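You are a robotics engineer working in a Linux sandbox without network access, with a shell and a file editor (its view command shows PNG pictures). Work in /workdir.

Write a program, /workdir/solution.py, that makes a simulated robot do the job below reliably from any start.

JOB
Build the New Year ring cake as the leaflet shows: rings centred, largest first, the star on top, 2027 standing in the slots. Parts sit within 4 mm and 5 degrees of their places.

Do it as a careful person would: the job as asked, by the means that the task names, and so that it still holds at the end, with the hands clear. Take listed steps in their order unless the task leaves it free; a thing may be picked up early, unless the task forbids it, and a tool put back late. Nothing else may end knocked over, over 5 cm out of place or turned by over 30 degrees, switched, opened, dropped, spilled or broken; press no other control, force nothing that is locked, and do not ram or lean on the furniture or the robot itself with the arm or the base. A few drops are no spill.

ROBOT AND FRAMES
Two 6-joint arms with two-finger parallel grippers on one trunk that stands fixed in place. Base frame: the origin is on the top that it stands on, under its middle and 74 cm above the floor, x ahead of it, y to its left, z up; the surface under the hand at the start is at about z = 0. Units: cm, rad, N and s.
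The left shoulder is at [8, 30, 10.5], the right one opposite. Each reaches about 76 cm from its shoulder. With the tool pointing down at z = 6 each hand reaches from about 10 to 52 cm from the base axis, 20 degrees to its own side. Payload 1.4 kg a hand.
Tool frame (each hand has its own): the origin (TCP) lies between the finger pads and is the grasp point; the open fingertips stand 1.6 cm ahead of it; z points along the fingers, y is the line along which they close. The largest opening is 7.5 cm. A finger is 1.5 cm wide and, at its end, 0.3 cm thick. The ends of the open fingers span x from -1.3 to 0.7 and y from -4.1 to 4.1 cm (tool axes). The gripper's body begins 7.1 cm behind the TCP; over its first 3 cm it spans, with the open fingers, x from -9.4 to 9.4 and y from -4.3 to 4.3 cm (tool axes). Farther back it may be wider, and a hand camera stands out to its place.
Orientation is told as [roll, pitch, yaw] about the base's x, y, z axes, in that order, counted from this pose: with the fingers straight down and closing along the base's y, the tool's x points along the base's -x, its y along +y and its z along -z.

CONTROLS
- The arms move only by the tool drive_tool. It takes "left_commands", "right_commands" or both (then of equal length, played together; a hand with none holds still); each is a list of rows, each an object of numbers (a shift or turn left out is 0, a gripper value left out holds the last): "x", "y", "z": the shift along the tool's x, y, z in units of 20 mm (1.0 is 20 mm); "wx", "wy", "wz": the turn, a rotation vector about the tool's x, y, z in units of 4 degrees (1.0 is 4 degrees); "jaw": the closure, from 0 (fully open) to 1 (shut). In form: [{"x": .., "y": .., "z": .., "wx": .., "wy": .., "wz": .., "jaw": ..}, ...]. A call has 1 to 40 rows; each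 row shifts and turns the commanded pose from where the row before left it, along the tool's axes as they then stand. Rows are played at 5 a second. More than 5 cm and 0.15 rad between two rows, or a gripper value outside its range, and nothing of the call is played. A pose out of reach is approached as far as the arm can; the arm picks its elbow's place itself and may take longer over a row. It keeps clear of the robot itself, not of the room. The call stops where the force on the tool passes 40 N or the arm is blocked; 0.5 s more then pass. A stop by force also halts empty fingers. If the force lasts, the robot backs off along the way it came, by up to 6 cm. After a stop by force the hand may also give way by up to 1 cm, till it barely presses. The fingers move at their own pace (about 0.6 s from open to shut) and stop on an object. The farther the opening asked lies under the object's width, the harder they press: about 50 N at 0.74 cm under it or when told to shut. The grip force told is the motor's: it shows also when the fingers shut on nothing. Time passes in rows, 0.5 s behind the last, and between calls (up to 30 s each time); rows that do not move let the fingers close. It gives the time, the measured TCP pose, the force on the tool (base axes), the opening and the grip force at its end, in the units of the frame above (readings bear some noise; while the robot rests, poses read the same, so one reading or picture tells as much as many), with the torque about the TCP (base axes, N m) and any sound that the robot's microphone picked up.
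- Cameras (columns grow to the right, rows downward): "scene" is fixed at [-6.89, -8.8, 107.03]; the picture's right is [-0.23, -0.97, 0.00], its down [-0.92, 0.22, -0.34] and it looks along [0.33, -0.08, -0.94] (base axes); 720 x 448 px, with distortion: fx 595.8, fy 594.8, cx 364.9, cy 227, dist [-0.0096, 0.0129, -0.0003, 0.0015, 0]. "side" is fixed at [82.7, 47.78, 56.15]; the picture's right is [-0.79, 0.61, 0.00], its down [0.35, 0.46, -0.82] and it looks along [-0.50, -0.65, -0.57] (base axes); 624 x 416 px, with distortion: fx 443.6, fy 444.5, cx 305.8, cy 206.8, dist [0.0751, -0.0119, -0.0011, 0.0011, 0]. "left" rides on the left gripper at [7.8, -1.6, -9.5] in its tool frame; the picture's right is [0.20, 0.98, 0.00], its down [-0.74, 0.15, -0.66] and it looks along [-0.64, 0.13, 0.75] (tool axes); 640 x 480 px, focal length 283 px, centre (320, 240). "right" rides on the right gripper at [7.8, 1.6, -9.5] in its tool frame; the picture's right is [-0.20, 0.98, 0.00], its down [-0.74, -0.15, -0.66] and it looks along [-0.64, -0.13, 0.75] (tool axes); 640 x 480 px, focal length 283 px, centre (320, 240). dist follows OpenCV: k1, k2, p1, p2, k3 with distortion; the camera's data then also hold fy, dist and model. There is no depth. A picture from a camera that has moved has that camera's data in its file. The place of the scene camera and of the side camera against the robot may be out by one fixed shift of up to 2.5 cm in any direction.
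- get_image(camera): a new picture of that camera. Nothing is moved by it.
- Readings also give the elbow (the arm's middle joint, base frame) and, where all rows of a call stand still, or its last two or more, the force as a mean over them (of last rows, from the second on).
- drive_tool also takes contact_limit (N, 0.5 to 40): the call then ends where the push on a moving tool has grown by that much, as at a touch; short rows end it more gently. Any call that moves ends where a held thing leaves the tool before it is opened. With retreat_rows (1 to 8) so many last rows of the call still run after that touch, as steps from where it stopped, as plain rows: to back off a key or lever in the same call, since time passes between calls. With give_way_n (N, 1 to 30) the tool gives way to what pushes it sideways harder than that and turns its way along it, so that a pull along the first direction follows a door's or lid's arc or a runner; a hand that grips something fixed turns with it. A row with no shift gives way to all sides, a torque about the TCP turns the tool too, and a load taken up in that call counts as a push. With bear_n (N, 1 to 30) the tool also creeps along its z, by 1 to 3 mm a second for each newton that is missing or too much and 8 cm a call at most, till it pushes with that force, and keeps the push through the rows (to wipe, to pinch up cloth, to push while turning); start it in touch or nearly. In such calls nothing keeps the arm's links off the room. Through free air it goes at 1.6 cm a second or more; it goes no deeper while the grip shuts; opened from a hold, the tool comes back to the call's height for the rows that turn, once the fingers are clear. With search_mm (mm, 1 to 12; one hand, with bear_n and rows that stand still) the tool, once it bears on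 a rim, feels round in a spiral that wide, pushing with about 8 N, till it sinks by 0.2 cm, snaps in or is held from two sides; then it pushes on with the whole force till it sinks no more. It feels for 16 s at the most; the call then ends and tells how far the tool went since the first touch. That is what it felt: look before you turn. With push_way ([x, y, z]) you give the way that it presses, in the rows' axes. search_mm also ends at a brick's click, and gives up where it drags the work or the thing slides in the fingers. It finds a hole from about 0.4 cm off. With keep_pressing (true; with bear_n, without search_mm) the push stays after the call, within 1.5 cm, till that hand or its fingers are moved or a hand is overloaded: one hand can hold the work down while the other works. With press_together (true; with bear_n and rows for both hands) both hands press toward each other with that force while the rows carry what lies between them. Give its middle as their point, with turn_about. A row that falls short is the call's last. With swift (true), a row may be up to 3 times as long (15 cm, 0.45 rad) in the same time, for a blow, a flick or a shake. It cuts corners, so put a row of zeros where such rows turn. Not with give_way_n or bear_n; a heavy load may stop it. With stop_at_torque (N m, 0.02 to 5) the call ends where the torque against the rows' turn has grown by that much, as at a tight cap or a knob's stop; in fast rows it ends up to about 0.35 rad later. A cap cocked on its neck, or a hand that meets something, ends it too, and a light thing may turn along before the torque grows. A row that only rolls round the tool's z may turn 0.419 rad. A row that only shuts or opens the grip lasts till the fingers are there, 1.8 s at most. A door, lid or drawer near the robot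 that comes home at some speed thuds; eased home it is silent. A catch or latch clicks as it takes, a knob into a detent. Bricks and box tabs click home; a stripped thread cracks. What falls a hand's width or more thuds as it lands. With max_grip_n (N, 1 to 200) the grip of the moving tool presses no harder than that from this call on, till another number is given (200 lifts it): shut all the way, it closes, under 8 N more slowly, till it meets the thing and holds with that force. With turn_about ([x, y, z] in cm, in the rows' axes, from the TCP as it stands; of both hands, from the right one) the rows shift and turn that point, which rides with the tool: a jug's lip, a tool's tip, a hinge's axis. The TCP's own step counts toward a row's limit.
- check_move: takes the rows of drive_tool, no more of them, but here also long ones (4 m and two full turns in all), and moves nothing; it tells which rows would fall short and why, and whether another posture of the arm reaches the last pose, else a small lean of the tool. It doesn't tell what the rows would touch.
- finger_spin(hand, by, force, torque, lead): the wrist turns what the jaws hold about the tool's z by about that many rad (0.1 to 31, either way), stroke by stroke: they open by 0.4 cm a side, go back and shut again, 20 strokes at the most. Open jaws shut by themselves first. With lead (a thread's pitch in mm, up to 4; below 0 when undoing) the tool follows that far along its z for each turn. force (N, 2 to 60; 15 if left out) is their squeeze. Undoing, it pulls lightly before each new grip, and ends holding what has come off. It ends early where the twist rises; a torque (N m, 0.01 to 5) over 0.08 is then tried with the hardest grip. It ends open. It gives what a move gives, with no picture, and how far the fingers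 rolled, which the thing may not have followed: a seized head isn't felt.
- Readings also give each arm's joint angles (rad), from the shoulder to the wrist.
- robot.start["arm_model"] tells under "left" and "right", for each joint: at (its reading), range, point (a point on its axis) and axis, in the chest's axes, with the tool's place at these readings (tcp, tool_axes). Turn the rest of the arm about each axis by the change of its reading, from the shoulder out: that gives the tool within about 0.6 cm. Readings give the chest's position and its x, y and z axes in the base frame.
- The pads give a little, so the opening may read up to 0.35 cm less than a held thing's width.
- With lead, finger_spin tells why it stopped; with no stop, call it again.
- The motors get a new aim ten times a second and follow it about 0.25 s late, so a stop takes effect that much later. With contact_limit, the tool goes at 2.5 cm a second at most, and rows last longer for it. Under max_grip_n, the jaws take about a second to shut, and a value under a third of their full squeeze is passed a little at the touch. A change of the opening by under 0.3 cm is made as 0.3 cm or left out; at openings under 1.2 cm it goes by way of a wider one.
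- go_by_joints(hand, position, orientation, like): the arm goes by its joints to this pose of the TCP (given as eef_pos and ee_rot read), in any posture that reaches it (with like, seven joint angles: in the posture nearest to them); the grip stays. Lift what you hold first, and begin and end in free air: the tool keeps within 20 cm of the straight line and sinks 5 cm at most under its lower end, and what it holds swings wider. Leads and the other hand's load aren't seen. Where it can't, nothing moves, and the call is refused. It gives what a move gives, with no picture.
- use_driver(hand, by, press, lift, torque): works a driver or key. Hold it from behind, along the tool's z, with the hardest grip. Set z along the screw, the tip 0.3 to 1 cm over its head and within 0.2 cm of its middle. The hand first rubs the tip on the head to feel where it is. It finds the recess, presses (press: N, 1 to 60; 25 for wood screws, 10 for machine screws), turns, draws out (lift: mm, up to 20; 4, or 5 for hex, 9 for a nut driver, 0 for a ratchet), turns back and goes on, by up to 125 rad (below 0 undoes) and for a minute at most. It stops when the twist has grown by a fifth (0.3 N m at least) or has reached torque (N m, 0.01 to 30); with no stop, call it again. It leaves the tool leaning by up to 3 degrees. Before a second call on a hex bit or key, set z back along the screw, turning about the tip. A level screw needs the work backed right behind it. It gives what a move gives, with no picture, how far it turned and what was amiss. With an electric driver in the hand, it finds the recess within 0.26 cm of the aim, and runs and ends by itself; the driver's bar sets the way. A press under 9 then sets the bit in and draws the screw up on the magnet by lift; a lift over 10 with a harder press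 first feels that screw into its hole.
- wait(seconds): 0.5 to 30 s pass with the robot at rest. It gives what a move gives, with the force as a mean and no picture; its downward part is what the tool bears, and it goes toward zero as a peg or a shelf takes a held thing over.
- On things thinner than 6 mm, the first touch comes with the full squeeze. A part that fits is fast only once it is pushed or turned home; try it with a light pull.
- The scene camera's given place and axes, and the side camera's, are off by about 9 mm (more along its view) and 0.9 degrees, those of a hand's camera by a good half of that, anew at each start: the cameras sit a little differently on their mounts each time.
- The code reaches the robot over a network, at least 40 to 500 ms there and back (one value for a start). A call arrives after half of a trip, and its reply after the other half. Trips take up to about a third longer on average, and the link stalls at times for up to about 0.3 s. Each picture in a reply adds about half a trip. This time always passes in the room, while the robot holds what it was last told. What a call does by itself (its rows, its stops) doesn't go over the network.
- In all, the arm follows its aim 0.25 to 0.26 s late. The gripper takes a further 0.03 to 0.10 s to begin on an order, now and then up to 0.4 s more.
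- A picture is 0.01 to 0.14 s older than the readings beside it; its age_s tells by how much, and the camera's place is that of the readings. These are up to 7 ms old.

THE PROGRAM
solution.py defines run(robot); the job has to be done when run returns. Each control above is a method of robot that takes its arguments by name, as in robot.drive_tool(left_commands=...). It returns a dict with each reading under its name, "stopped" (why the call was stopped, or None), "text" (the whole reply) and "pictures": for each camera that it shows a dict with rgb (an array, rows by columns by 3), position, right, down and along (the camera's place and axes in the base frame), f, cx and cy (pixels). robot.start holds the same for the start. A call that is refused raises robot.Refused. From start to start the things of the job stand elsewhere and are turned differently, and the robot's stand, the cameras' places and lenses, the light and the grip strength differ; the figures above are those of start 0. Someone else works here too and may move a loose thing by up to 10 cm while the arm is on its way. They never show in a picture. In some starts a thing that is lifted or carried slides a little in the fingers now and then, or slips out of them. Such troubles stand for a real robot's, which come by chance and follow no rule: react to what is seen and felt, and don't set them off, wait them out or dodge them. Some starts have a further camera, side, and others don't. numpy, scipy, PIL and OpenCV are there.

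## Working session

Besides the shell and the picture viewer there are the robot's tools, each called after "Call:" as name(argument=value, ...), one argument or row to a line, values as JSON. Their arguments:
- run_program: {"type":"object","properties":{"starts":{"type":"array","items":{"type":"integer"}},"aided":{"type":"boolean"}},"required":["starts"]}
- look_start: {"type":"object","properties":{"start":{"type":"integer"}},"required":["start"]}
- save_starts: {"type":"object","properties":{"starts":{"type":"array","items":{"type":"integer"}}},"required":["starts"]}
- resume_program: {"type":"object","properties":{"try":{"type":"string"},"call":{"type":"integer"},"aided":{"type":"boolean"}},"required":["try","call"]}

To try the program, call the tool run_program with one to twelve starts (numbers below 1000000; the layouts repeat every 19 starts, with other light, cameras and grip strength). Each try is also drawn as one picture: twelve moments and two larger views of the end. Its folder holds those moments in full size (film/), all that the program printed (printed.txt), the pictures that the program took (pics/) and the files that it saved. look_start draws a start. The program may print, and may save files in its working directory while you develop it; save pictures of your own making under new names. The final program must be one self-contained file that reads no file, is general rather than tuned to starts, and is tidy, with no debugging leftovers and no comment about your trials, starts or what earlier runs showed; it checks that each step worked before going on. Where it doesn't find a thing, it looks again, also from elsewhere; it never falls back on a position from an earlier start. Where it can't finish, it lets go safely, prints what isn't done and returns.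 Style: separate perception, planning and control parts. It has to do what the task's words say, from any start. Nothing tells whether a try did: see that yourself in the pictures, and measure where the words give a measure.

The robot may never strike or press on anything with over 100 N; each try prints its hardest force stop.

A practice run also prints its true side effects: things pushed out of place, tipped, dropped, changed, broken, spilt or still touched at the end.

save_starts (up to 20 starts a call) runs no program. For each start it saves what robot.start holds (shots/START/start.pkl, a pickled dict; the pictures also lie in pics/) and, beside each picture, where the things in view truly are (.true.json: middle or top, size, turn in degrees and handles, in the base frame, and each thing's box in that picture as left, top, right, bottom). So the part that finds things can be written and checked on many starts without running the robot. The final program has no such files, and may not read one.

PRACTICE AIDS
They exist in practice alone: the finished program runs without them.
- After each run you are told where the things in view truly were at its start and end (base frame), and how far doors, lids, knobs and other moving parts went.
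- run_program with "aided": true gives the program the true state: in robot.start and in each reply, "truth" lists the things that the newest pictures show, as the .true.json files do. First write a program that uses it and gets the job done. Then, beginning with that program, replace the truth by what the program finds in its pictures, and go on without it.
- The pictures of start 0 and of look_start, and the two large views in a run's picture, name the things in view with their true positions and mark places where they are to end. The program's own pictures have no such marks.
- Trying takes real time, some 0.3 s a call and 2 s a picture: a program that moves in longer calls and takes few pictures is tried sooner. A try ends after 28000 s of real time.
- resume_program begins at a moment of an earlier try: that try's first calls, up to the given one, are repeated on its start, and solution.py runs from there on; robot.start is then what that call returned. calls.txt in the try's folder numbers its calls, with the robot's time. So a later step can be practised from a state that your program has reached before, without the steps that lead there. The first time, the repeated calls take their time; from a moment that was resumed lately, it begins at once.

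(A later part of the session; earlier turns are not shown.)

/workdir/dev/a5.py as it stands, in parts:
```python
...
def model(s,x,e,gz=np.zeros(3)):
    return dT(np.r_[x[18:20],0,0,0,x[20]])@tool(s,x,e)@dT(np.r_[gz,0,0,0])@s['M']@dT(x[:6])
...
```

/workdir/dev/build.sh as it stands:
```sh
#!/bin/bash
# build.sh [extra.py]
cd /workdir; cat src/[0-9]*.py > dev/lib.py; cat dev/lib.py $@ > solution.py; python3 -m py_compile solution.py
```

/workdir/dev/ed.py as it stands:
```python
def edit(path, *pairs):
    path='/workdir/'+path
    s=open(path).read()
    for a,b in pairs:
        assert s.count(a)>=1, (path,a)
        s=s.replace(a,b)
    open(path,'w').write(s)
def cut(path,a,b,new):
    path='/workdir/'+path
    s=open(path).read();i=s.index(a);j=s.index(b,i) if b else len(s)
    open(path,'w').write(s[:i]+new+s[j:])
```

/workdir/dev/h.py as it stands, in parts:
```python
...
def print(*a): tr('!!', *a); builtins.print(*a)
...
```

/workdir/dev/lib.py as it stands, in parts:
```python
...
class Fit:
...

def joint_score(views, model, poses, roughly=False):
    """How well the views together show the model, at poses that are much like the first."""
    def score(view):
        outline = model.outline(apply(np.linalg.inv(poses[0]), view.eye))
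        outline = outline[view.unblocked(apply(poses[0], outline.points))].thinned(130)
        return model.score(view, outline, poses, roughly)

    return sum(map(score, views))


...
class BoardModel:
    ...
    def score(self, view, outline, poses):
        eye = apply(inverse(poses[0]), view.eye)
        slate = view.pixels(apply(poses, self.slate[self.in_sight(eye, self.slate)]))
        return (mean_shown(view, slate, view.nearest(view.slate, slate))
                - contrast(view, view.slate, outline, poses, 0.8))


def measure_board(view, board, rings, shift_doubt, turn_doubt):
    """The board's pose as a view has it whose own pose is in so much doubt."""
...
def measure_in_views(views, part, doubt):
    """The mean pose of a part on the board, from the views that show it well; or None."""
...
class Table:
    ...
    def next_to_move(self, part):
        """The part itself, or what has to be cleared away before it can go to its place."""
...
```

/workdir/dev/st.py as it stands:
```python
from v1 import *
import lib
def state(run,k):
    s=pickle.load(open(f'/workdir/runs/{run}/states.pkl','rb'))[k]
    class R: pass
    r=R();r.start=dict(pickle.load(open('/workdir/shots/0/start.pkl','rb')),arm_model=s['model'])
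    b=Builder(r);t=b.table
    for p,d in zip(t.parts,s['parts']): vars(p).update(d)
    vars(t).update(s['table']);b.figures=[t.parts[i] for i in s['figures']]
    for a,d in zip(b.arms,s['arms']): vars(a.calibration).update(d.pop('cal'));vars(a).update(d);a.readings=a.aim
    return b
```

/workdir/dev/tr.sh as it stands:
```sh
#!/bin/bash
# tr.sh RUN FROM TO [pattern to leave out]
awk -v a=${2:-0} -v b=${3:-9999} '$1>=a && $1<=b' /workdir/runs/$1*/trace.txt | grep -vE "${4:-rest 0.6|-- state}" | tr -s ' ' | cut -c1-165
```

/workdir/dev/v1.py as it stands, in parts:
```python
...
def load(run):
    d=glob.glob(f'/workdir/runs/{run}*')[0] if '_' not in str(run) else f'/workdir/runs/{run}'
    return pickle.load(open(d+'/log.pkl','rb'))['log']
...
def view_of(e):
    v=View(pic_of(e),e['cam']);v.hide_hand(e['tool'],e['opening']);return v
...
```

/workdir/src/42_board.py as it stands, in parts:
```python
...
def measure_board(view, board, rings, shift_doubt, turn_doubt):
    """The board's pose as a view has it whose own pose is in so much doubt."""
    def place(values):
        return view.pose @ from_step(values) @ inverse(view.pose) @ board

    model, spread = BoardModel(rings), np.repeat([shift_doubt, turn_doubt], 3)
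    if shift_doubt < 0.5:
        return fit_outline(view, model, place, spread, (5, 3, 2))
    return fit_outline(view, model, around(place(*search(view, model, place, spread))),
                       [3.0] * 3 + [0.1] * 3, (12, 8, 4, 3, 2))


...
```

```bash
cd /workdir; grep -n "search(\|\.score(\|def score" src/*.py; sed -i 's/search(view, /search([view], /' src/42_board.py; cat src/42_board.py; sed -n '/^class Calibration/,$p' src/20_arm_model.py; grep -n "^def \|^[A-Z_]* =" src/20_arm_model.py
```

```text
src/40_view.py:284:    def score(view):
src/40_view.py:287:        return model.score(view, outline, poses, roughly)
src/40_view.py:292:def search(views, model, place, spread, leads=1):
src/42_board.py:81:    def score(self, view, outline, poses):
src/42_board.py:96:    return fit_outline(view, model, around(place(*search(view, model, place, spread))),
src/42_board.py:109:    board = poses[model.score(view, model.outline(100 * UP), poses).argmax()]
src/44_ring.py:73:    def score(self, view, outline, poses, roughly=False):
src/44_ring.py:88:            scores = self.score(view, outline_in(view, self, place(values)), place(values + turns))
src/44_ring.py:93:        found = search([view], self, place, np.r_[spread[:-1], np.pi / self.waves], 3)
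src/46_solid.py:122:    def score(self, view, outline, poses, roughly=False):
src/46_solid.py:132:                       for values in search([view], self, place, spread, 3))
src/48_parts_seen.py:113:        poses.append(tried[np.argsort(-model.score(view, outline.thinned(32), tried, True))[:40]])
src/48_parts_seen.py:114:        scores.append(model.score(view, outline.thinned(150), poses[-1], True))
src/48_parts_seen.py:156:        return place(search(views, model, place, np.repeat([0.25, 0.12], 3))[0])
src/48_parts_seen.py:238:            lead = slides[model.score(view, outline, place(slides)).argmax()]
# ======================================================================================
# Perception: the fingers and the board
# ======================================================================================

WORKPLACE = np.array([30.0, 0.0, 0.0])
REACH = 85.0


class FingerModel:
    """The silhouettes of both open fingers in the tool frame."""

    roughness = 0.4
    EDGES = (("tip", "nail", 2, (0, 0, 1)), ("nail", "knee", 8, (0, 1, 0)),
             ("knee", "shoulder", 16, (0, 1, 0)), ("tip", "heel", 5, (0, -1, 0)),
             ("heel", "back", 16, (0, -1, 0)))

    def __init__(self, opening):
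        self.opening = opening

    def outline(self, eye):
        pieces = []
        for sign, (start, end, count, outward) in itertools.product((-1, 1), self.EDGES):
            ends = (np.array([FINGER[start], FINGER[end]]) + (0, self.opening / 2, 0))
            pieces.append(Outline.line(*ends * (1, sign, 1), np.multiply(outward, (1, sign, 1)),
                                       count))
        return Outline.join(pieces)

    def edges(self, view, pose, outline, pixels, normals, reach):
        offsets, size = find_steps(view, view.brightness, pixels, normals, reach)
        return offsets, size > 0.05


def measure_mount(pictures, side, opening):
    """The camera's pose in the tool frame, from the fingers as it sees them in every picture."""
    blend = dict(pictures[0], rgb=np.mean([picture["rgb"] for picture in pictures], 0))
    view = View(blend, nominal_mount(side))
    model = FingerModel(opening)
    shifts = shift(*grid(span(1.8, 0.15), span(1.8, 0.15), span(1.8, 0.3)))
    scores = contrast(view, np.minimum(view.brightness, 0.55), model.outline(None), shifts, 0.15)
    fit = fit_outline(view, model, from_step, [1.0] * 3 + [0.008] * 3, (6, 4, 3, 2, 2),
                      to_step(shifts[scores.argmax()]))
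    return inverse(fit.pose) @ view.pose, fit.share


class BoardModel:
    """The slate board with its gold disc, and with so many rings hiding a part of it."""

    roughness = 0.35

    def __init__(self, rings=0):
        self.levels = np.arange(rings)
        spots = np.stack(grid(np.arange(-8.0, 12.0), np.arange(-10.0, 11.0, 2.0), (BOARD_TOP,)), -1)
        self.slate = spots[np.hypot(spots[:, 0] - DISC_AHEAD, spots[:, 1]) > DISC_RADIUS + 0.8]

    def in_sight(self, eye, points):
        heights = DISC_TOP + (self.levels + 0.6) * RING_HEIGHT
        shares = (heights[:, None] - points[:, 2]) / (eye[2] - points[:, 2])
        crossings = points + shares[..., None] * (eye - points) - (DISC_AHEAD, 0, 0)
        return (length(crossings[..., :2]) > 8.3 - 0.6 * self.levels[:, None]).all(0)

    def outline(self, eye):
        radial = circle(120)
        pieces = [Outline(radial * DISC_RADIUS + (DISC_AHEAD, 0, BOARD_TOP + 0.08),
                          np.cross(UP, radial), -radial)]
        for outward in circle(4):
            middle = outward * (*BOARD_HALF, 0)
            half = np.cross(UP, outward) * (*BOARD_HALF, 0)
            if (eye - middle) @ outward < 0:
                middle = middle + BOARD_TOP * UP
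            else:
                middle = middle + (BOARD_TOP - 0.87) * UP
            pieces.append(Outline.line(middle - half, middle + half, outward, 40, 0.02))
        outline = Outline.join(pieces)
        return outline[self.in_sight(eye, outline.points)]

    def edges(self, view, pose, outline, pixels, normals, reach):
        image, least = (view.glow, 0.025) if reach < 5 else (view.warmth, 0.05)
        offsets, size = find_steps(view, image, pixels, normals, reach)
        return offsets, size > least

    def score(self, view, outline, poses):
        eye = apply(inverse(poses[0]), view.eye)
        slate = view.pixels(apply(poses, self.slate[self.in_sight(eye, self.slate)]))
        return (mean_shown(view, slate, view.nearest(view.slate, slate))
                - contrast(view, view.slate, outline, poses, 0.8))


def measure_board(view, board, rings, shift_doubt, turn_doubt):
    """The board's pose as a view has it whose own pose is in so much doubt."""
    def place(values):
        return view.pose @ from_step(values) @ inverse(view.pose) @ board

    model, spread = BoardModel(rings), np.repeat([shift_doubt, turn_doubt], 3)
    if shift_doubt < 0.5:
        return fit_outline(view, model, place, spread, (5, 3, 2))
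    return fit_outline(view, model, around(place(*search([view], model, place, spread))),
                       [3.0] * 3 + [0.1] * 3, (12, 8, 4, 3, 2))


def find_board(view):
    """The board's pose as a fixed camera has it, or None."""
    model, spots = BoardModel(), spots_about(WORKPLACE, REACH, 1.0)
    radial = circle(24)
    disc = Outline(radial * DISC_RADIUS + BOARD_TOP * UP, np.cross(UP, radial), -radial)
    poses = shift(*spots.T)
    scores = (contrast(view, view.golden, disc, poses, 1.0, (-0.5, 0.5))
              - contrast(view, view.slate, disc, poses, 1.0))
    poses = poses[scores.argmax()] @ headings(90, shift(-DISC_AHEAD))
    board = poses[model.score(view, model.outline(100 * UP), poses).argmax()]
    fit = fit_outline(view, model, around(board), [2.0, 2.0, 3.0, 0.015, 0.015, 0.1],
                      (8, 6, 4, 3, 2, 2))
    return fit.pose if fit.sound else None


def fit_calibration(foot, side, shots, opening, board):
    """An arm's calibration from joint readings with pictures of the board, or None."""
    def sighting(shot, doubt):
        readings, picture = shot
        view = View(picture, calibration.camera(readings))
        view.hide_hand(calibration.tool(readings), opening)
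        return view, measure_board(view, board, 0, doubt, doubt / 30)

    if not shots:
        return None
    mount, share = measure_mount([picture for _, picture in shots], side, opening)
    calibration = Calibration(foot, mount)
    for shot in sorted(shots, key=lambda shot: -sighting(shot, 2.0)[1].count):
        view, fit = sighting(shot, 1.0 if calibration.sightings else 2.0)
        if fit.share > 0.7 and fit.count > 60:
            calibration.learn(shot[0], board @ inverse(fit.pose) @ view.pose, board, fit.covariance)
    return calibration if share > 0.4 and len(calibration.sightings) >= 5 else None


class Calibration:
    """Maps an arm's joint readings to where its tool and camera truly are.

    The unknowns are the foot's place, joint offsets, sag and play under gravity, and the
    camera's mount. They are fitted to camera poses that were measured on the cake board.
    """

    SPREAD = np.r_[[2.0] * 2, [0.05] * 6, [0.004] * 6, [0.006] * 6, [0.03] * 3, [0.003] * 3]

    def __init__(self, foot, mount):
        self.foot = foot
        self.seen_mount = mount
        self.values = np.zeros(len(self.SPREAD))
        self.sightings = []

    def _parts(self, values=None):
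        values = self.values if values is None else values
        return np.split(values, [2, 8, 14, 20])

    def _error(self, torques, values=None):
        _, offset, sag, play, _ = self._parts(values)
        return offset + sag * torques + play * np.tanh(torques / 0.05)

    def base(self, values=None):
        return self.foot @ shift(*self._parts(values)[0])

    def mount(self, values=None):
        return self.seen_mount @ from_step(self._parts(values)[4])

    def true_joints(self, readings):
        return readings + self._error(gravity_torques(readings))

    def readings(self, true_joints):
        readings = true_joints - self._parts()[1]
        return true_joints - self._error(gravity_torques(readings))

    def tool(self, readings):
        return self.base() @ forward(self.true_joints(readings))

    def camera(self, readings):
        return self.tool(readings) @ self.mount()

    def learn(self, readings, camera, landmark, covariance):
        """Adds a measured camera pose; the covariance is that of the landmark's pose."""
        covariance = covariance + np.diag([0.03] * 3 + [0.001] * 3) ** 2
        weight = np.linalg.cholesky(np.linalg.inv(covariance)).T
        self.sightings.append((readings, gravity_torques(readings), camera, landmark, weight))
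        self.fit()

    def fit(self):
        readings, torques, cameras, landmarks, weights = map(np.array, zip(*self.sightings))
        measured = inverse(landmarks) @ cameras

        def misfit(values):
            tools = self.base(values) @ forward(readings + self._error(torques, values))
            steps = to_step(measured @ inverse(tools @ self.mount(values)) @ landmarks)
            return np.r_[(weights @ steps[..., None]).ravel(), values / self.SPREAD]

        self.values = least_squares(misfit, self.values, x_scale=self.SPREAD, loss="soft_l1",
                                    f_scale=2.0, max_nfev=15).x


5:SHOULDER = (2.0, 10.5)
6:UPPER_ARM = 26.4
7:FOREARM = np.hypot(6.0, 24.5)
8:FOREARM_CRANK = np.arctan2(6.0, 24.5)
9:WRIST_LINK = 7.4
10:WRIST_TO_TOOL = turn("x", -np.pi / 2) @ shift(4.4, 0.0, 16.63)
11:JOINT_LOW = np.array([-2.58, -1.536, 0.035, -1.536, 0.035, -2.059])
12:JOINT_HIGH = np.array([2.58, 2.059, 3.054, 1.536, 3.107, 2.059])
13:FULL_OPENING = 7.5
16:FINGER = {
23:def fingertip_height(tool, opening):
28:def nominal_mount(side):
38:def link_frames(joints):
51:def forward(joints):
55:def backward(tool):
74:def joint_margin(joints):
82:def self_clearance(joints):
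93:def gravity_torques(joints):
```

```bash
cd /workdir; python3 - <<'E'
import sys;sys.path.insert(0,'dev')
from ed import *
edit('src/40_view.py',('def joint_score(views, model, poses, roughly=False)','def joint_score(views, model, poses, **options)'),('return model.score(view, outline, poses, roughly)','return model.score(view, outline, poses, **options)'))
E
dev/build.sh dev/h.py; cd dev; python3 - <<'E'
from st import *
L=load('041_start110');e=L[3];v=view_of(e);f=measure_board(v,e['board'],0,2.,.06);print(f.share,f.count)
b=state('041_start110',13);t=b.table;e=[e for e in L if e['tag']=='sight'][-1];v=view_of(e);print(measure_in_views([v,v],t.rings[3],.6) is None, measure_in_views([v,v],t.star,.6) is None, [t.next_to_move(p) is p for p in t.parts])
E
python3 -m pyflakes lib.py 2>&1 | head
```

```text
0.875 245
True True [False, False, False, False, False, False, False, False, False, False, True, True, True, True, True]
python3.13: No module named pyflakes
```

Call:
run_program(
  starts=[21,30,23],
  aided=true,
)

```text
start 21: the program ran to its end; ended at 398 s after 159 calls; force stops 0; side effects: none; picture: runs/046_start21/film.png
truly, at the start (base frame, cm): slate cake board middle [36.5, 3.8, 1.0], turned -91.0 degrees; almond ring middle [22.3, 38.5, 1.1], turned -89.0 degrees; almond ring middle [49.9, -35.0, 1.1], turned -96.0 degrees; almond ring middle [38.9, 27.4, 1.1], turned -89.0 degrees; almond ring middle [37.8, -21.1, 1.1], turned -96.0 degrees; almond ring middle [30.8, -35.1, 1.1], turned -96.0 degrees; almond ring middle [41.5, 42.3, 1.1], turned -89.0 degrees; almond ring middle [22.3, 38.5, 1.1], turned -89.0 degrees; almond ring middle [49.9, -35.0, 1.1], turned -96.0 degrees; almond ring middle [38.9, 27.4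, 1.1], turned -89.0 degrees; almond ring middle [37.8, -21.1, 1.1], turned -96.0 degrees; chocolate star topper middle [19.0, 23.4, 3.9], turned -89.0 degrees; chocolate figure two middle [15.9, 6.7, 3.7], turned -105.0 degrees; chocolate figure zero middle [12.8, -4.9, 3.7], turned -105.0 degrees; chocolate figure two middle [14.3, 0.9, 3.7], turned -105.0 degrees; chocolate figure seven middle [17.4, 12.4, 3.7], turned -105.0 degrees
truly, at the end (base frame, cm): slate cake board middle [36.5, 3.8, 1.0], turned -91.0 degrees; almond ring middle [39.6, 4.3, 1.9], turned -168.0 degrees; almond ring middle [39.1, 3.5, 3.3], turned -31.0 degrees; almond ring middle [38.9, 27.4, 1.1], turned -89.0 degrees; almond ring middle [37.8, -21.1, 1.1], turned -96.0 degrees; almond ring middle [30.8, -35.1, 1.1], turned -96.0 degrees; almond ring middle [41.5, 42.3, 1.1], turned -89.0 degrees; almond ring middle [22.3, 38.5, 1.1], turned -89.0 degrees; almond ring middle [49.9, -35.0, 1.1], turned -96.0 degrees; almond ring middle [38.9, 27.4, 1.1], turned -89.0 degrees; almond ring middle [37.8, -21.1, 1.1], turned -96.0 degrees; chocolate star topper middle [19.0, 23.4, 3.9], turned -89.0 degrees; chocolate figure two middle [15.9, 6.7, 3.7], turned -105.0 degrees; chocolate figure zero middle [12.8, -4.9, 3.7], turned -105.0 degrees; chocolate figure two middle [14.3, 0.9, 3.7], turned -105.0 degrees; chocolate figure seven middle [17.4, 12.4, 3.7], turned -105.0 degrees
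Giving up: the 14.8 cm ring is out of reach
Not in place: the 16.0 cm ring, the 14.8 cm ring, the 13.6 cm ring, the 12.4 cm ring, the 11.2 cm ring, the 10.0 cm ring, the 8.8 cm ring, the 7.6 cm ring, the 6.4 cm ring, the 5.2 cm ring, the star, a figure 2, a figure 0, a figure 2, a figure 7.

start 30: the program ran to its end; ended at 326 s after 135 calls; force stops 0; side effects: none; picture: runs/046_start30/film.png
truly, at the start (base frame, cm): slate cake board middle [38.2, 4.7, 1.0], turned -90.0 degrees; almond ring middle [24.3, 38.9, 1.1], turned -92.0 degrees; almond ring middle [43.5, -35.8, 1.1], turned -100.0 degrees; almond ring middle [40.3, 26.9, 1.1], turned -92.0 degrees; almond ring middle [32.3, -21.2, 1.1], turned -100.0 degrees; almond ring middle [24.4, -34.7, 1.1], turned -100.0 degrees; almond ring middle [43.7, 41.6, 1.1], turned -92.0 degrees; almond ring middle [24.3, 38.9, 1.1], turned -92.0 degrees; almond ring middle [43.5, -35.8, 1.1], turned -100.0 degrees; almond ring middle [40.3, 26.9, 1.1], turned -92.0 degrees; almond ring middle [32.3, -21.2, 1.1], turned -100.0 degrees; chocolate star topper middle [20.2, 24.0, 3.9], turned -92.0 degrees; chocolate figure two middle [15.8, 6.6, 3.7], turned -116.0 degrees; chocolate figure zero middle [10.6, -4.3, 3.7], turned -116.0 degrees; chocolate figure two middle [13.2, 1.2, 3.7], turned -116.0 degrees; chocolate figure seven middle [18.4, 11.9, 3.7], turned -116.0 degrees
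truly, at the end (base frame, cm): slate cake board middle [38.2, 4.7, 1.0], turned -90.0 degrees; almond ring middle [40.4, 4.2, 1.9], turned -166.0 degrees; almond ring middle [40.4, 4.5, 3.3], turned -32.0 degrees; almond ring middle [40.3, 26.9, 1.1], turned -92.0 degrees; almond ring middle [32.3, -21.2, 1.1], turned -100.0 degrees; almond ring middle [24.4, -34.7, 1.1], turned -100.0 degrees; almond ring middle [43.7, 41.6, 1.1], turned -92.0 degrees; almond ring middle [24.3, 38.9, 1.1], turned -92.0 degrees; almond ring middle [43.5, -35.8, 1.1], turned -100.0 degrees; almond ring middle [40.3, 26.9, 1.1], turned -92.0 degrees; almond ring middle [32.3, -21.2, 1.1], turned -100.0 degrees; chocolate star topper middle [20.2, 24.0, 3.9], turned -92.0 degrees; chocolate figure two middle [15.8, 6.6, 3.7], turned -116.0 degrees; chocolate figure zero middle [10.6, -4.3, 3.7], turned -116.0 degrees; chocolate figure two middle [13.2, 1.2, 3.7], turned -116.0 degrees; chocolate figure seven middle [18.4, 11.9, 3.7], turned -116.0 degrees
Giving up: the 14.8 cm ring is out of reach
Not in place: the 16.0 cm ring, the 14.8 cm ring, the 13.6 cm ring, the 12.4 cm ring, the 11.2 cm ring, the 10.0 cm ring, the 8.8 cm ring, the 7.6 cm ring, the 6.4 cm ring, the 5.2 cm ring, the star, a figure 2, a figure 0, a figure 2, a figure 7.

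start 23: the program ran to its end; ended at 357 s after 164 calls; force stops 0; side effects: none; picture: runs/046_start23/film.png
truly, at the start (base frame, cm): slate cake board middle [41.5, -21.0, 1.0], turned -90.0 degrees; almond ring middle [28.8, 13.4, 1.1], turned -90.0 degrees; almond ring middle [53.4, -56.6, 1.1], turned -94.0 degrees; almond ring middle [45.1, 1.9, 1.1], turned -90.0 degrees; almond ring middle [40.8, -43.2, 1.1], turned -94.0 degrees; almond ring middle [34.3, -57.4, 1.1], turned -94.0 degrees; almond ring middle [48.1, 16.7, 1.1], turned -90.0 degrees; almond ring middle [28.8, 13.4, 1.1], turned -90.0 degrees; almond ring middle [53.4, -56.6, 1.1], turned -94.0 degrees; almond ring middle [45.1, 1.9, 1.1], turned -90.0 degrees; almond ring middle [40.8, -43.2, 1.1], turned -94.0 degrees; chocolate star topper middle [25.1, -1.6, 3.9], turned -90.0 degrees; chocolate figure two middle [22.0, -17.6, 3.7], turned -106.0 degrees; chocolate figure zero middle [18.7, -29.2, 3.7], turned -106.0 degrees; chocolate figure two middle [20.3, -23.3, 3.7], turned -106.0 degrees; chocolate figure seven middle [23.6, -11.9, 3.7], turned -106.0 degrees
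truly, at the end (base frame, cm): slate cake board middle [41.5, -21.0, 1.0], turned -90.0 degrees; almond ring middle [43.2, -20.2, 1.9], turned -165.0 degrees; almond ring middle [43.9, -21.2, 3.3], turned -38.0 degrees; almond ring middle [45.1, 1.9, 1.1], turned -90.0 degrees; almond ring middle [40.8, -43.2, 1.1], turned -94.0 degrees; almond ring middle [34.3, -57.4, 1.1], turned -94.0 degrees; almond ring middle [48.1, 16.7, 1.1], turned -90.0 degrees; almond ring middle [28.8, 13.4, 1.1], turned -90.0 degrees; almond ring middle [53.4, -56.6, 1.1], turned -94.0 degrees; almond ring middle [45.1, 1.9, 1.1], turned -90.0 degrees; almond ring middle [40.8, -43.2, 1.1], turned -94.0 degrees; chocolate star topper middle [25.1, -1.6, 3.9], turned -90.0 degrees; chocolate figure two middle [22.0, -17.6, 3.7], turned -106.0 degrees; chocolate figure zero middle [18.7, -29.2, 3.7], turned -106.0 degrees; chocolate figure two middle [20.3, -23.3, 3.7], turned -106.0 degrees; chocolate figure seven middle [23.6, -11.9, 3.7], turned -106.0 degrees
Giving up: the 14.8 cm ring is out of reach
Not in place: the 16.0 cm ring, the 14.8 cm ring, the 13.6 cm ring, the 12.4 cm ring, the 11.2 cm ring, the 10.0 cm ring, the 8.8 cm ring, the 7.6 cm ring, the 6.4 cm ring, the 5.2 cm ring, the star, a figure 2, a figure 0, a figure 2, a figure 7.
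```

```bash
cd /workdir; dev/tr.sh 046_start23 150 400 "-- state|rest 0.6" ; echo; dev/tr.sh 046_start30 220 400 "-- state|rest 0.6"; diff <(sed -n '/^class RingHandling/,/^class SolidHandling/p' dev/sol_031.py) /dev/null | head -0
```

```text
grep: unrecognized option '-- state|rest 0.6'
Usage: grep [OPTION]... PATTERNS [FILE]...
Try 'grep --help' for more information.
grep: unrecognized option '-- state|rest 0.6'
Usage: grep [OPTION]... PATTERNS [FILE]...
Try 'grep --help' for more information.
```

```bash
cd /workdir; dev/tr.sh 046_start23 200 400; echo; dev/tr.sh 046_start30 220 400
```

```text
 203 #30 held 0.86 1.36/3 [-0.05 -0.04 -0.1 -0. 0.05 0.02 0.91] err [-0.06 0.28 0.77] T65/65 
 210 #31 held 0.94 1.36/3 [-0.05 -0.02 -0.11 0. 0.04 0.01 0.9 ] err [0.12 0.18 0.51] T64/65 OFF [-2.5 -3.8] z-2.4 T65 Y262
 210 seat [ 0.01 -0.18 -0.05] board 1.00/68
 218 #32 held 0.92 1.36/3 [-0.06 -0.03 -0.17 -0.01 0.02 0.02 0.9 ] err [ 0.35 0.68 -0.12] T0/1 OFF [-0.2 -0.3] z-0.1 T1 Y-75
 218 seat [-0.03 0.03 0.02] board 0.73/54
 224 #33 held 0.91 1.36/2 [-0.05 -0. -0.17 -0.01 0.01 0.02 0.91] err [ 0.25 0.63 -0.15] T0/1 OFF [-0.1 0. ] z0.0 T1 Y-75
 224 seat [-0.02 0.05 0.08] board 0.72/51
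 229 #34 held 0.90 1.36/2 [-0.05 -0. -0.22 -0.01 0.01 0.02 0.91] err [ 0.23 0.54 -0.12] T0/0 OFF [0. 0.] z0.0 T0 Y-75
 229 seat [-0.03 -0.04 0.04] board 0.74/53
 234 #35 held 0.91 1.36/2 [-0.05 -0.01 -0.33 0. 0.01 0.01 0.91] err [ 0.37 0.46 -0.2 ] T0/0 OFF [-0.2 0.1] z0.0 T0 Y-76
 234 seat [-0.02 -0.09 0.04] board 0.71/51
 238 #36 held 0.92 1.34/2 [-0.04 -0. -0.37 -0.02 0.01 -0.01 0.92] err [ 0.32 0.37 -0.23] T0/1 OFF [-0.3 0.1] z0.0 T1 Y-77
 238 seat [-0.02 -0.09 0.04] board 0.70/53
 238 tip 0.54 hover 0.10
 244 #37 rest 0.5 0.89/232 step [-0.03 0.13 -0.16] err [ 0.03 -0.02 -0.12] T0/0 OFF [-0.3 0.1] z0.0 T0 Y-77
 244 stacked 16.0 0.89/232 [-0.1 0.08] err [0.01 0.02 0. ] T0/0
 244 judged [-0.29 0.12 0. ] board 0.94/125
 244 the 16.0 cm ring right cost 1.3 width 1.5 pitch -0.1 [ 42.52 -19.52 1.2 ] -> [ 42.81 -19.64 1.2 ]
 248 #38 rest 1.5 0.88/215 step [ 0.14 -0.15 -0.18] err [ 0.15 -0.12 -0.18] T0/0 
 248 stacked 16.0 0.89/216 [-0.08 0.08] err [0.02 0.03 0. ] T0/0
 255 #39 rest 0.4 0.87/202 step [-0.1 0.12 -0.13] err [ 0.04 0.02 -0.15] T0/0 
 255 stacked 16.0 0.88/205 [-0.11 0.1 ] err [0.01 0.02 0. ] T0/0
 259 lowered to -0.23 [6.4 1.4 1.5]
 262 #40 held 0.88 1.45/3 [-0.04 -0.01 0.2 0. 0.01 0.01 0.93] err [ 0.24 0.48 -0.19] T0/0 OFF [-0.1 0.2] z0.0 T0 Y-76
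 262 #41 held 0.88 1.45/3 [-0.04 -0.01 0.19 0. 0.01 0.01 0.92] err [ 0.27 0.51 -0.2 ] T0/0 OFF [-0.1 0.2] z0.0 T0 Y-76
 262 seat [ 0.02 0.02 -0.03] board 0.71/54
 266 #42 held 0.68 1.41/2 [-0.04 0. 0.2 0.01 0.03 0. 0.92] err [0.28 0.51 0.17] T1/2 OFF [-0.1 0.1] z-0.1 T2 Y-75
 266 seat [ 0.06 -0.02 0.04] board 0.81/57
 266 tip 0.29 hover 0.45
 271 #43 rest 0.5 0.88/213 step [ 0.06 0.16 -0.2 ] err [ 0.05 0.12 -0.16] T0/0 OFF [-0.1 0.1] z0.0 T0 Y-75
 271 stacked 16.0 0.90/216 [-0.09 0.08] err [0.01 0.05 0. ] T0/0
 271 judged [-0.09 0.14 0. ] board 0.84/101
 271 the 14.8 cm ring right cost 3.9 width 1.5 pitch -0.6 [ 52.73 -55.03 0.4 ] -> [ 42.81 -19.64 2.6 ]
 277 #44 rest 1.5 0.93/178 step [-0.4 -0.38 -0.22] err [-0.42 -0.32 -0.22] T0/0 
 283 #45 rest 0.4 0.88/143 step [0.08 0.14 0.08] err [-0.34 -0.18 -0.14] T0/0 
 291 lowered to -0.06 [ 7.8 -7.1 2.4]
 295 #46 held 0.82 1.39/2 [ 0.02 -0.04 0.03 -0.02 0. -0.01 0.91] err [-0.31 -0.75 -0.25] T1/0 
 303 #47 held 0.92 1.39/2 [-0.17 -0.01 -0.11 -0.06 0.12 -0. 0.92] err [-0.3 -0.39 0.36] T70/69 
 310 #48 held 0.73 1.39/3 [-0.34 -0.02 -0.1 -0.12 0.16 -0. 0.91] err [ 0.1 -0.34 0.34] T68/68 OFF [-4. 3.6] z-0.3 T68 Y55
 310 seat [0. 0. 0.] board 1.00/15
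 317 ** MOVED almond ring16.0 [43.9, -20.9, 1.9] -165.0 -> [43.2, -20.2, 1.9] -165.0 tilt 0
 317 #49 held 0.73 1.28/2 [-0.61 0. -0.64 0.01 0. 0.04 0.93] err [ 0.26 -0.44 -0.36] T0/1 OFF [-1.2 0.7] z0.0 T1 Y52
 317 seat [-0.13 -0.15 -0.06] board 1.00/48
 324 #50 held 0.39 1.18/3 [-0.61 0. -0.64 0.01 0. 0.04 0.93] err [ 0.28 -0.43 0.12] T0/2 OFF [-0.3 -0.1] z-0.3 T2 Y52
 324 seat [-0.12 -0.21 -0.04] board 1.00/45
 328 #51 held 0.39 1.18/4 [-0.61 0. -0.64 0.01 0. 0.04 0.93] err [ 0.4 -0.33 0.08] T0/1 OFF [-0.3 -0.2] z-0.2 T1 Y52
 328 seat [-0.09 -0.24 0.01] board 0.96/43
 332 #52 held 0.36 1.18/4 [-0.61 0. -0.64 0.01 0. 0.04 0.93] err [ 0.39 -0.37 0.17] T0/2 OFF [-0.2 -0.2] z-0.3 T2 Y52
 332 seat [-0.11 -0.25 0. ] board 1.00/45
 332 tip 0.90 hover 0.10
 337 #53 rest 0.5 0.83/129 step [-0.07 -0.24 -0.14] err [-0.09 -0.29 -0.14] T0/0 OFF [-0.1 -0.2] z0.0 T0 Y52
 337 stacked 14.8 0.82/128 [0.14 0.04] err [-0.05 -0.07 0. ] T0/0
 337 stacked 16.0 0.73/47 [-0.13 -1.19] err [1.43 0.32 0. ] T0/0
 337 judged [-0.14 -0.28 0. ] board 1.00/55
 337 look_at [ 42.81 -19.64 2.6 ] 0
 342 look_at [ 42.81 -19.64 2.6 ] 1
 347 inspected #55 16.0:1.15 14.8:0.26
 347 !! Giving up: the 14.8 cm ring is out of reach
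 356 !! Not in place: the 16.0 cm ring, the 14.8 cm ring, the 13.6 cm ring, the 12.4 cm ring, the 11.2 cm ring, the 10.0 cm ring, the 8.8 cm ring, the 7.6 cm ring, t
 357 END the 16.0 cm ring OFF [-0.8 0.8] z0.0 T0 Y-75
 357 END the 14.8 cm ring OFF [-0.1 -0.2] z0.0 T0 Y52
 357 END the 13.6 cm ring OFF [ 1.1 22.9] z-3.6 T0 Y0
 357 END the 12.4 cm ring OFF [ -3.2 -22.2] z-5.0 T0 Y-4
 357 END the 11.2 cm ring OFF [ -9.7 -36.4] z-6.4 T0 Y-4
 357 END the 10.0 cm ring OFF [ 4.1 37.7] z-7.8 T0 Y0
 357 END the 8.8 cm ring OFF [-15.2 34.4] z-9.2 T0 Y0
 357 END the 7.6 cm ring OFF [ 9.4 -35.6] z-10.6 T0 Y-4
 357 END the 6.4 cm ring OFF [ 1.1 22.9] z-12.0 T0 Y0
 357 END the 5.2 cm ring OFF [ -3.2 -22.2] z-13.4 T0 Y-4
 357 END the star OFF [-18.9 19.4] z-13.8 T0 Y0
 357 END a figure 2 OFF [-10.95 -9.82] z-0.4 T0 Y-16
 357 END a figure 0 OFF [-12.55 -10.71] z-0.4 T0 Y-16
 357 END a figure 2 OFF [-9.25 5.91] z-0.4 T0 Y-16
 357 END a figure 7 OFF [-7.65 16.62] z-0.4 T0 Y-16
 357 cpu 48

 228 the 14.8 cm ring right cost 3.4 width 1.5 pitch -0.4 [ 43.5 -33.95 0.4 ] -> [40.4 6.34 2.6 ]
 236 #35 rest 1.5 0.89/222 step [-0.32 -0.44 -0.36] err [-0.79 -0.29 -0.36] T1/0 
 239 #36 rest 0.4 0.90/190 step [-0. -0.06 0.01] err [-0.79 -0.35 -0.35] T1/0 
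 242 lowered to -0.19 [0. 0.6 3.2]
 245 #37 held 0.84 1.47/2 [-0.11 -0.04 0.02 0.02 0.01 -0.01 0.96] err [-0.57 -0.13 -0.36] T1/0 
 252 #38 held 0.90 1.41/2 [-0.28 -0.04 -0.09 -0.01 0.05 -0.02 0.94] err [-0.46 0.03 -0.08] T65/67 
 258 #39 held 0.86 1.41/2 [-0.26 -0.06 -0.01 0. 0.04 -0.03 0.92] err [-0.26 0.25 0.27] T64/65 OFF [ 1.1 -5.3] z-2.0 T65 Y83
 258 seat [-0.07 0.04 -0.05] board 1.00/34
 266 ** MOVED almond ring16.0 [40.7, 4.6, 1.9] -166.0 -> [40.6, 4.0, 1.9] -165.0 tilt 0
 266 #40 held 0.81 1.41/2 [-0.26 -0.08 -0.15 -0.01 0.03 -0.02 0.91] err [-0.33 0.63 -0.09] T2/3 OFF [ 0.5 -1. ] z-0.4 T3 Y62
 266 seat [-0.09 0.02 0.02] board 0.98/64
 271 #41 held 0.51 1.41/2 [-0.26 -0.1 -0.19 -0.01 -0. -0.01 0.91] err [-0.11 0.62 -0.06] T0/0 OFF [-0.2 0. ] z0.0 T0 Y61
 271 seat [0.02 0.06 0.22] board 1.00/69
 275 #42 held 0.69 1.41/1 [-0.25 -0.09 -0.3 -0.01 0. -0.03 0.91] err [-0.05 0.51 -0.05] T0/1 OFF [-0.2 0. ] z-0.1 T1 Y60
 275 seat [ 0.13 -0.08 0.16] board 1.00/70
 278 #43 held 0.27 1.39/1 [-0.25 -0.09 -0.3 -0.01 0. -0.03 0.91] err [0.15 0.53 0.37] T0/4 OFF [-0.2 -0.1] z-0.6 T4 Y60
 278 seat [ 0.15 -0.09 0.15] board 0.97/62
 282 #44 held 0.42 1.34/2 [-0.25 -0.09 -0.3 -0.01 0. -0.03 0.91] err [ 0.23 0.52 -0.14] T0/1 OFF [-0.3 -0.2] z-0.1 T1 Y58
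 282 seat [ 0.18 -0.16 0.17] board 0.83/57
 282 tip 0.32 hover 0.10
 287 #45 rest 0.5 0.76/189 step [-0.48 0.03 -0.2 ] err [-0. 0.05 -0.03] T0/0 OFF [-0.3 -0.2] z0.0 T0 Y58
 287 stacked 14.8 0.77/191 [-0.1 0.06] err [-0.04 0.03 0. ] T0/0
 287 stacked 16.0 0.63/63 [ 0.86 -0.6 ] err [1.3 0.07 0. ] T0/0
 287 judged [-0.34 -0.17 0. ] board 0.95/100
 287 look_at [40.4 6.34 2.6 ] 0
 309 look_at [40.4 6.34 2.6 ] 1
 313 inspected #47 16.0:0.67 14.8:0.37
 313 !! Giving up: the 14.8 cm ring is out of reach
 325 !! Not in place: the 16.0 cm ring, the 14.8 cm ring, the 13.6 cm ring, the 12.4 cm ring, the 11.2 cm ring, the 10.0 cm ring, the 8.8 cm ring, the 7.6 cm ring, t
 326 END the 16.0 cm ring OFF [-0.3 -0.5] z0.0 T0 Y-76
 326 END the 14.8 cm ring OFF [-0.3 -0.2] z0.0 T0 Y58
 326 END the 13.6 cm ring OFF [-0.4 22.2] z-3.6 T0 Y-2
 326 END the 12.4 cm ring OFF [ -8.4 -25.9] z-5.0 T0 Y-10
 326 END the 11.2 cm ring OFF [-16.3 -39.4] z-6.4 T0 Y-10
 326 END the 10.0 cm ring OFF [ 3. 36.9] z-7.8 T0 Y-2
 326 END the 8.8 cm ring OFF [-16.4 34.2] z-9.2 T0 Y-2
 326 END the 7.6 cm ring OFF [ 2.8 -40.5] z-10.6 T0 Y-10
 326 END the 6.4 cm ring OFF [-0.4 22.2] z-12.0 T0 Y-2
 326 END the 5.2 cm ring OFF [ -8.4 -25.9] z-13.4 T0 Y-10
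 326 END the star OFF [-20.5 19.3] z-13.8 T0 Y-2
 326 END a figure 2 OFF [-12.15 -5.62] z-0.4 T0 Y-26
 326 END a figure 0 OFF [-17.35 -11.51] z-0.4 T0 Y-26
 326 END a figure 2 OFF [-14.75 -0.99] z-0.4 T0 Y-26
 326 END a figure 7 OFF [-9.55 14.72] z-0.4 T0 Y-26
 326 cpu 51
```

```bash
cd /workdir; ls runs/041_start9; grep -n "heights = \|beyond" dev/lib_043.py dev/sol_031.py; grep -h "MOVED" runs/04[12]*/trace.txt runs/037*/trace.txt runs/046*/trace.txt | cut -c1-120; dev/tr.sh 041_start9 535 570; dev/tr.sh 042_start9 535 600 | head -30
```

```text
calls.txt
film
film.png
log.pkl
pics
printed.txt
solution.py
states.pkl
trace.txt
dev/lib_043.py:897:        heights = DISC_TOP + (self.levels + 0.6) * RING_HEIGHT
dev/lib_043.py:2298:        beyond = ring.middle + 0.2 - ring.far_side(squash)
dev/lib_043.py:2299:        beyond *= bool(ring.swing and on_a_ring(self.goal))
dev/lib_043.py:2300:        return ring.swung(self.goal @ shift(y=beyond), shares, squash)
dev/lib_043.py:2315:            heights = 0.1 + shares * self.SWING_CLEARANCE + (1 - shares) * self.hover
dev/sol_031.py:856:        heights = DISC_TOP + (self.levels + 0.6) * RING_HEIGHT
dev/sol_031.py:2095:        beyond = ring.middle + 0.2 - ring.far_side(squash) if on_ring else 0.0
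dev/sol_031.py:2096:        return self.goal @ shift(y=beyond) @ ring.swung(shares, squash)
 707    ** MOVED chocolate figure zero [16.5, -34.9, 3.7] -87.0 -> [16.4, -35.1, 3.6] -78.0 tilt 25
 707    ** MOVED two0 [15.9, -22.8, 3.7] -87.0 -> [16.2, -22.8, 3.6] -78.0 tilt 25
 713    ** MOVED chocolate figure zero [16.3, -35.0, 3.6] -78.0 -> [15.2, -35.2, 1.4] -78.0 tilt 110
 713    ** MOVED two0 [16.2, -22.7, 3.6] -78.0 -> [17.3, -22.5, 1.4] -79.0 tilt 110
 565    ** MOVED almond ring12.4 [45.3, -21.2, 6.1] -40.0 -> [46.3, -30.7, 4.0] 40.0 tilt 31
 325    ** MOVED almond ring16.0 [39.0, 4.0, 1.9] -166.0 -> [39.5, 4.3, 1.9] -167.0 tilt 0
 329    ** MOVED almond ring16.0 [39.4, 4.2, 1.9] -167.0 -> [39.7, 4.4, 1.9] -167.0 tilt 0
 317    ** MOVED almond ring16.0 [43.9, -20.9, 1.9] -165.0 -> [43.2, -20.2, 1.9] -165.0 tilt 0
 266    ** MOVED almond ring16.0 [40.7, 4.6, 1.9] -166.0 -> [40.6, 4.0, 1.9] -165.0 tilt 0
 536 #79 rest 1.5 0.87/172 step [-0.69 -0.44 0.14] err [-1.03 -0.36 0.14] T1/0 
 538 #80 rest 0.4 0.92/171 step [0.08 0.1 0.03] err [-0.95 -0.26 0.17] T1/0 
 542 lowered to -0.35 [-6.4 5.4 0.2]
 545 #81 held 0.90 1.43/2 [0.1 0.03 0.13 0.01 0.04 0.05 0.91] err [-0.41 -0.14 0.05] T2/0 
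 552 #82 held 0.91 1.40/2 [0.09 0. 0.01 0.01 0.04 0.06 0.91] err [-0.31 -0.29 0.48] T50/52 
 559 #83 held 0.86 1.40/2 [0.26 0.01 0.12 0.01 0.02 0.06 0.9 ] err [0.03 0.34 0.15] T51/52 OFF [-1.9 -2.67] z-0.4 T52 Y74
 559 seat [ 0. 0.08 -0.05] board 1.00/88
 565 ** MOVED almond ring12.4 [45.3, -21.2, 6.1] -40.0 -> [46.3, -30.7, 4.0] 40.0 tilt 31
 565 #84 held 0.81 1.40/2 [0.19 0. 0.46 0.04 0.04 0.07 0.93] err [-0.3 -0.04 0.32] T3/8 OFF [-0.2 -0.57] z-0.9 T8 Y81
 565 seat [0. 0. 0.] board 0.03/2
 536 #0 rest 1.5 0.90/176 step [-0.66 -0.47 0.13] err [-1.01 -0.39 0.13] T1/0 
 540 #1 rest 0.4 0.92/172 step [0.02 0.12 0.06] err [-0.99 -0.27 0.19] T1/0 
 546 lowered to -0.20 [-2.2 1.6 0.3]
 550 #2 held 0.91 1.43/3 [-0.01 0.01 0.15 0.01 0.03 0.03 0.92] err [-0.5 -0.26 0.08] T1/0 
 557 #3 held 0.94 1.40/1 [-0.02 0.01 -0.02 -0. -0.02 0.03 0.92] err [-0.34 -0.27 0.37] T51/52 
 563 #4 held 0.84 1.40/2 [-0. 0. 0.04 0. -0.03 0.01 0.91] err [0.08 0.34 0.07] T51/52 OFF [-2. -2.67] z-0.4 T52 Y76
 563 seat [ 0.03 0.08 -0. ] board 1.00/69
 566 swing #5 [45.3, -21.2, 6.1] 0 [43.4, -24.0, 10.8] 52 [ 3. -2.1 1.6]
 568 swing #6 [45.3, -21.2, 6.1] 0 [43.7, -23.7, 10.2] 43 [-5.1 -0.4 -2.6]
 571 swing #7 [45.3, -21.2, 6.1] 0 [44.0, -23.3, 9.8] 34 [-4.8 -0.8 -2.7]
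 574 swing #8 [45.3, -21.2, 6.1] 0 [44.3, -22.8, 9.4] 27 [-4.7 -1.8 -2. ]
 576 swing #9 [45.3, -21.2, 6.1] 0 [44.5, -22.5, 8.9] 18 [-5.9 -2.6 -2.3]
 579 swing #10 [45.3, -21.2, 6.1] 0 [44.8, -22.3, 8.3] 10 [-6.7 -2.6 -2. ]
 582 swing #11 [45.3, -21.2, 6.1] 0 [45.1, -22.0, 7.6] 2 [2.6 0. 0.5]
 587 Traceback (most recent call last):
 588 END the 16.0 cm ring OFF [-0.2 0.03] z0.0 T0 Y-60
 588 END the 14.8 cm ring OFF [-0.1 0.23] z0.0 T0 Y48
 588 END the 13.6 cm ring OFF [-0.2 -0.17] z0.0 T0 Y-6
 588 END the 12.4 cm ring OFF [-0.1 0.13] z0.0 T0 Y53
 588 END the 11.2 cm ring OFF [-0.4 -0.67] z0.0 T0 Y85
 588 END the 10.0 cm ring OFF [ 3.3 37.93] z-7.8 T0 Y2
 588 END the 8.8 cm ring OFF [-16. 34.83] z-9.2 T0 Y2
 588 END the 7.6 cm ring OFF [ 7.3 -35.17] z-10.6 T0 Y10
 588 END the 6.4 cm ring OFF [ 0.2 23.13] z-12.0 T0 Y2
 588 END the 5.2 cm ring OFF [ -7.6 -24.57] z-13.4 T0 Y10
 588 END the star OFF [-19.9 19.93] z-13.8 T0 Y2
 588 END a figure 2 OFF [-10.86 -5.95] z-0.4 T0 Y-11
 588 END a figure 0 OFF [-13.5 -12.64] z-0.4 T0 Y-11
 588 END a figure 2 OFF [-11.83 -1.73] z-0.4 T0 Y-11
 588 END a figure 7 OFF [-8.67 14.87] z-0.4 T0 Y-11
```

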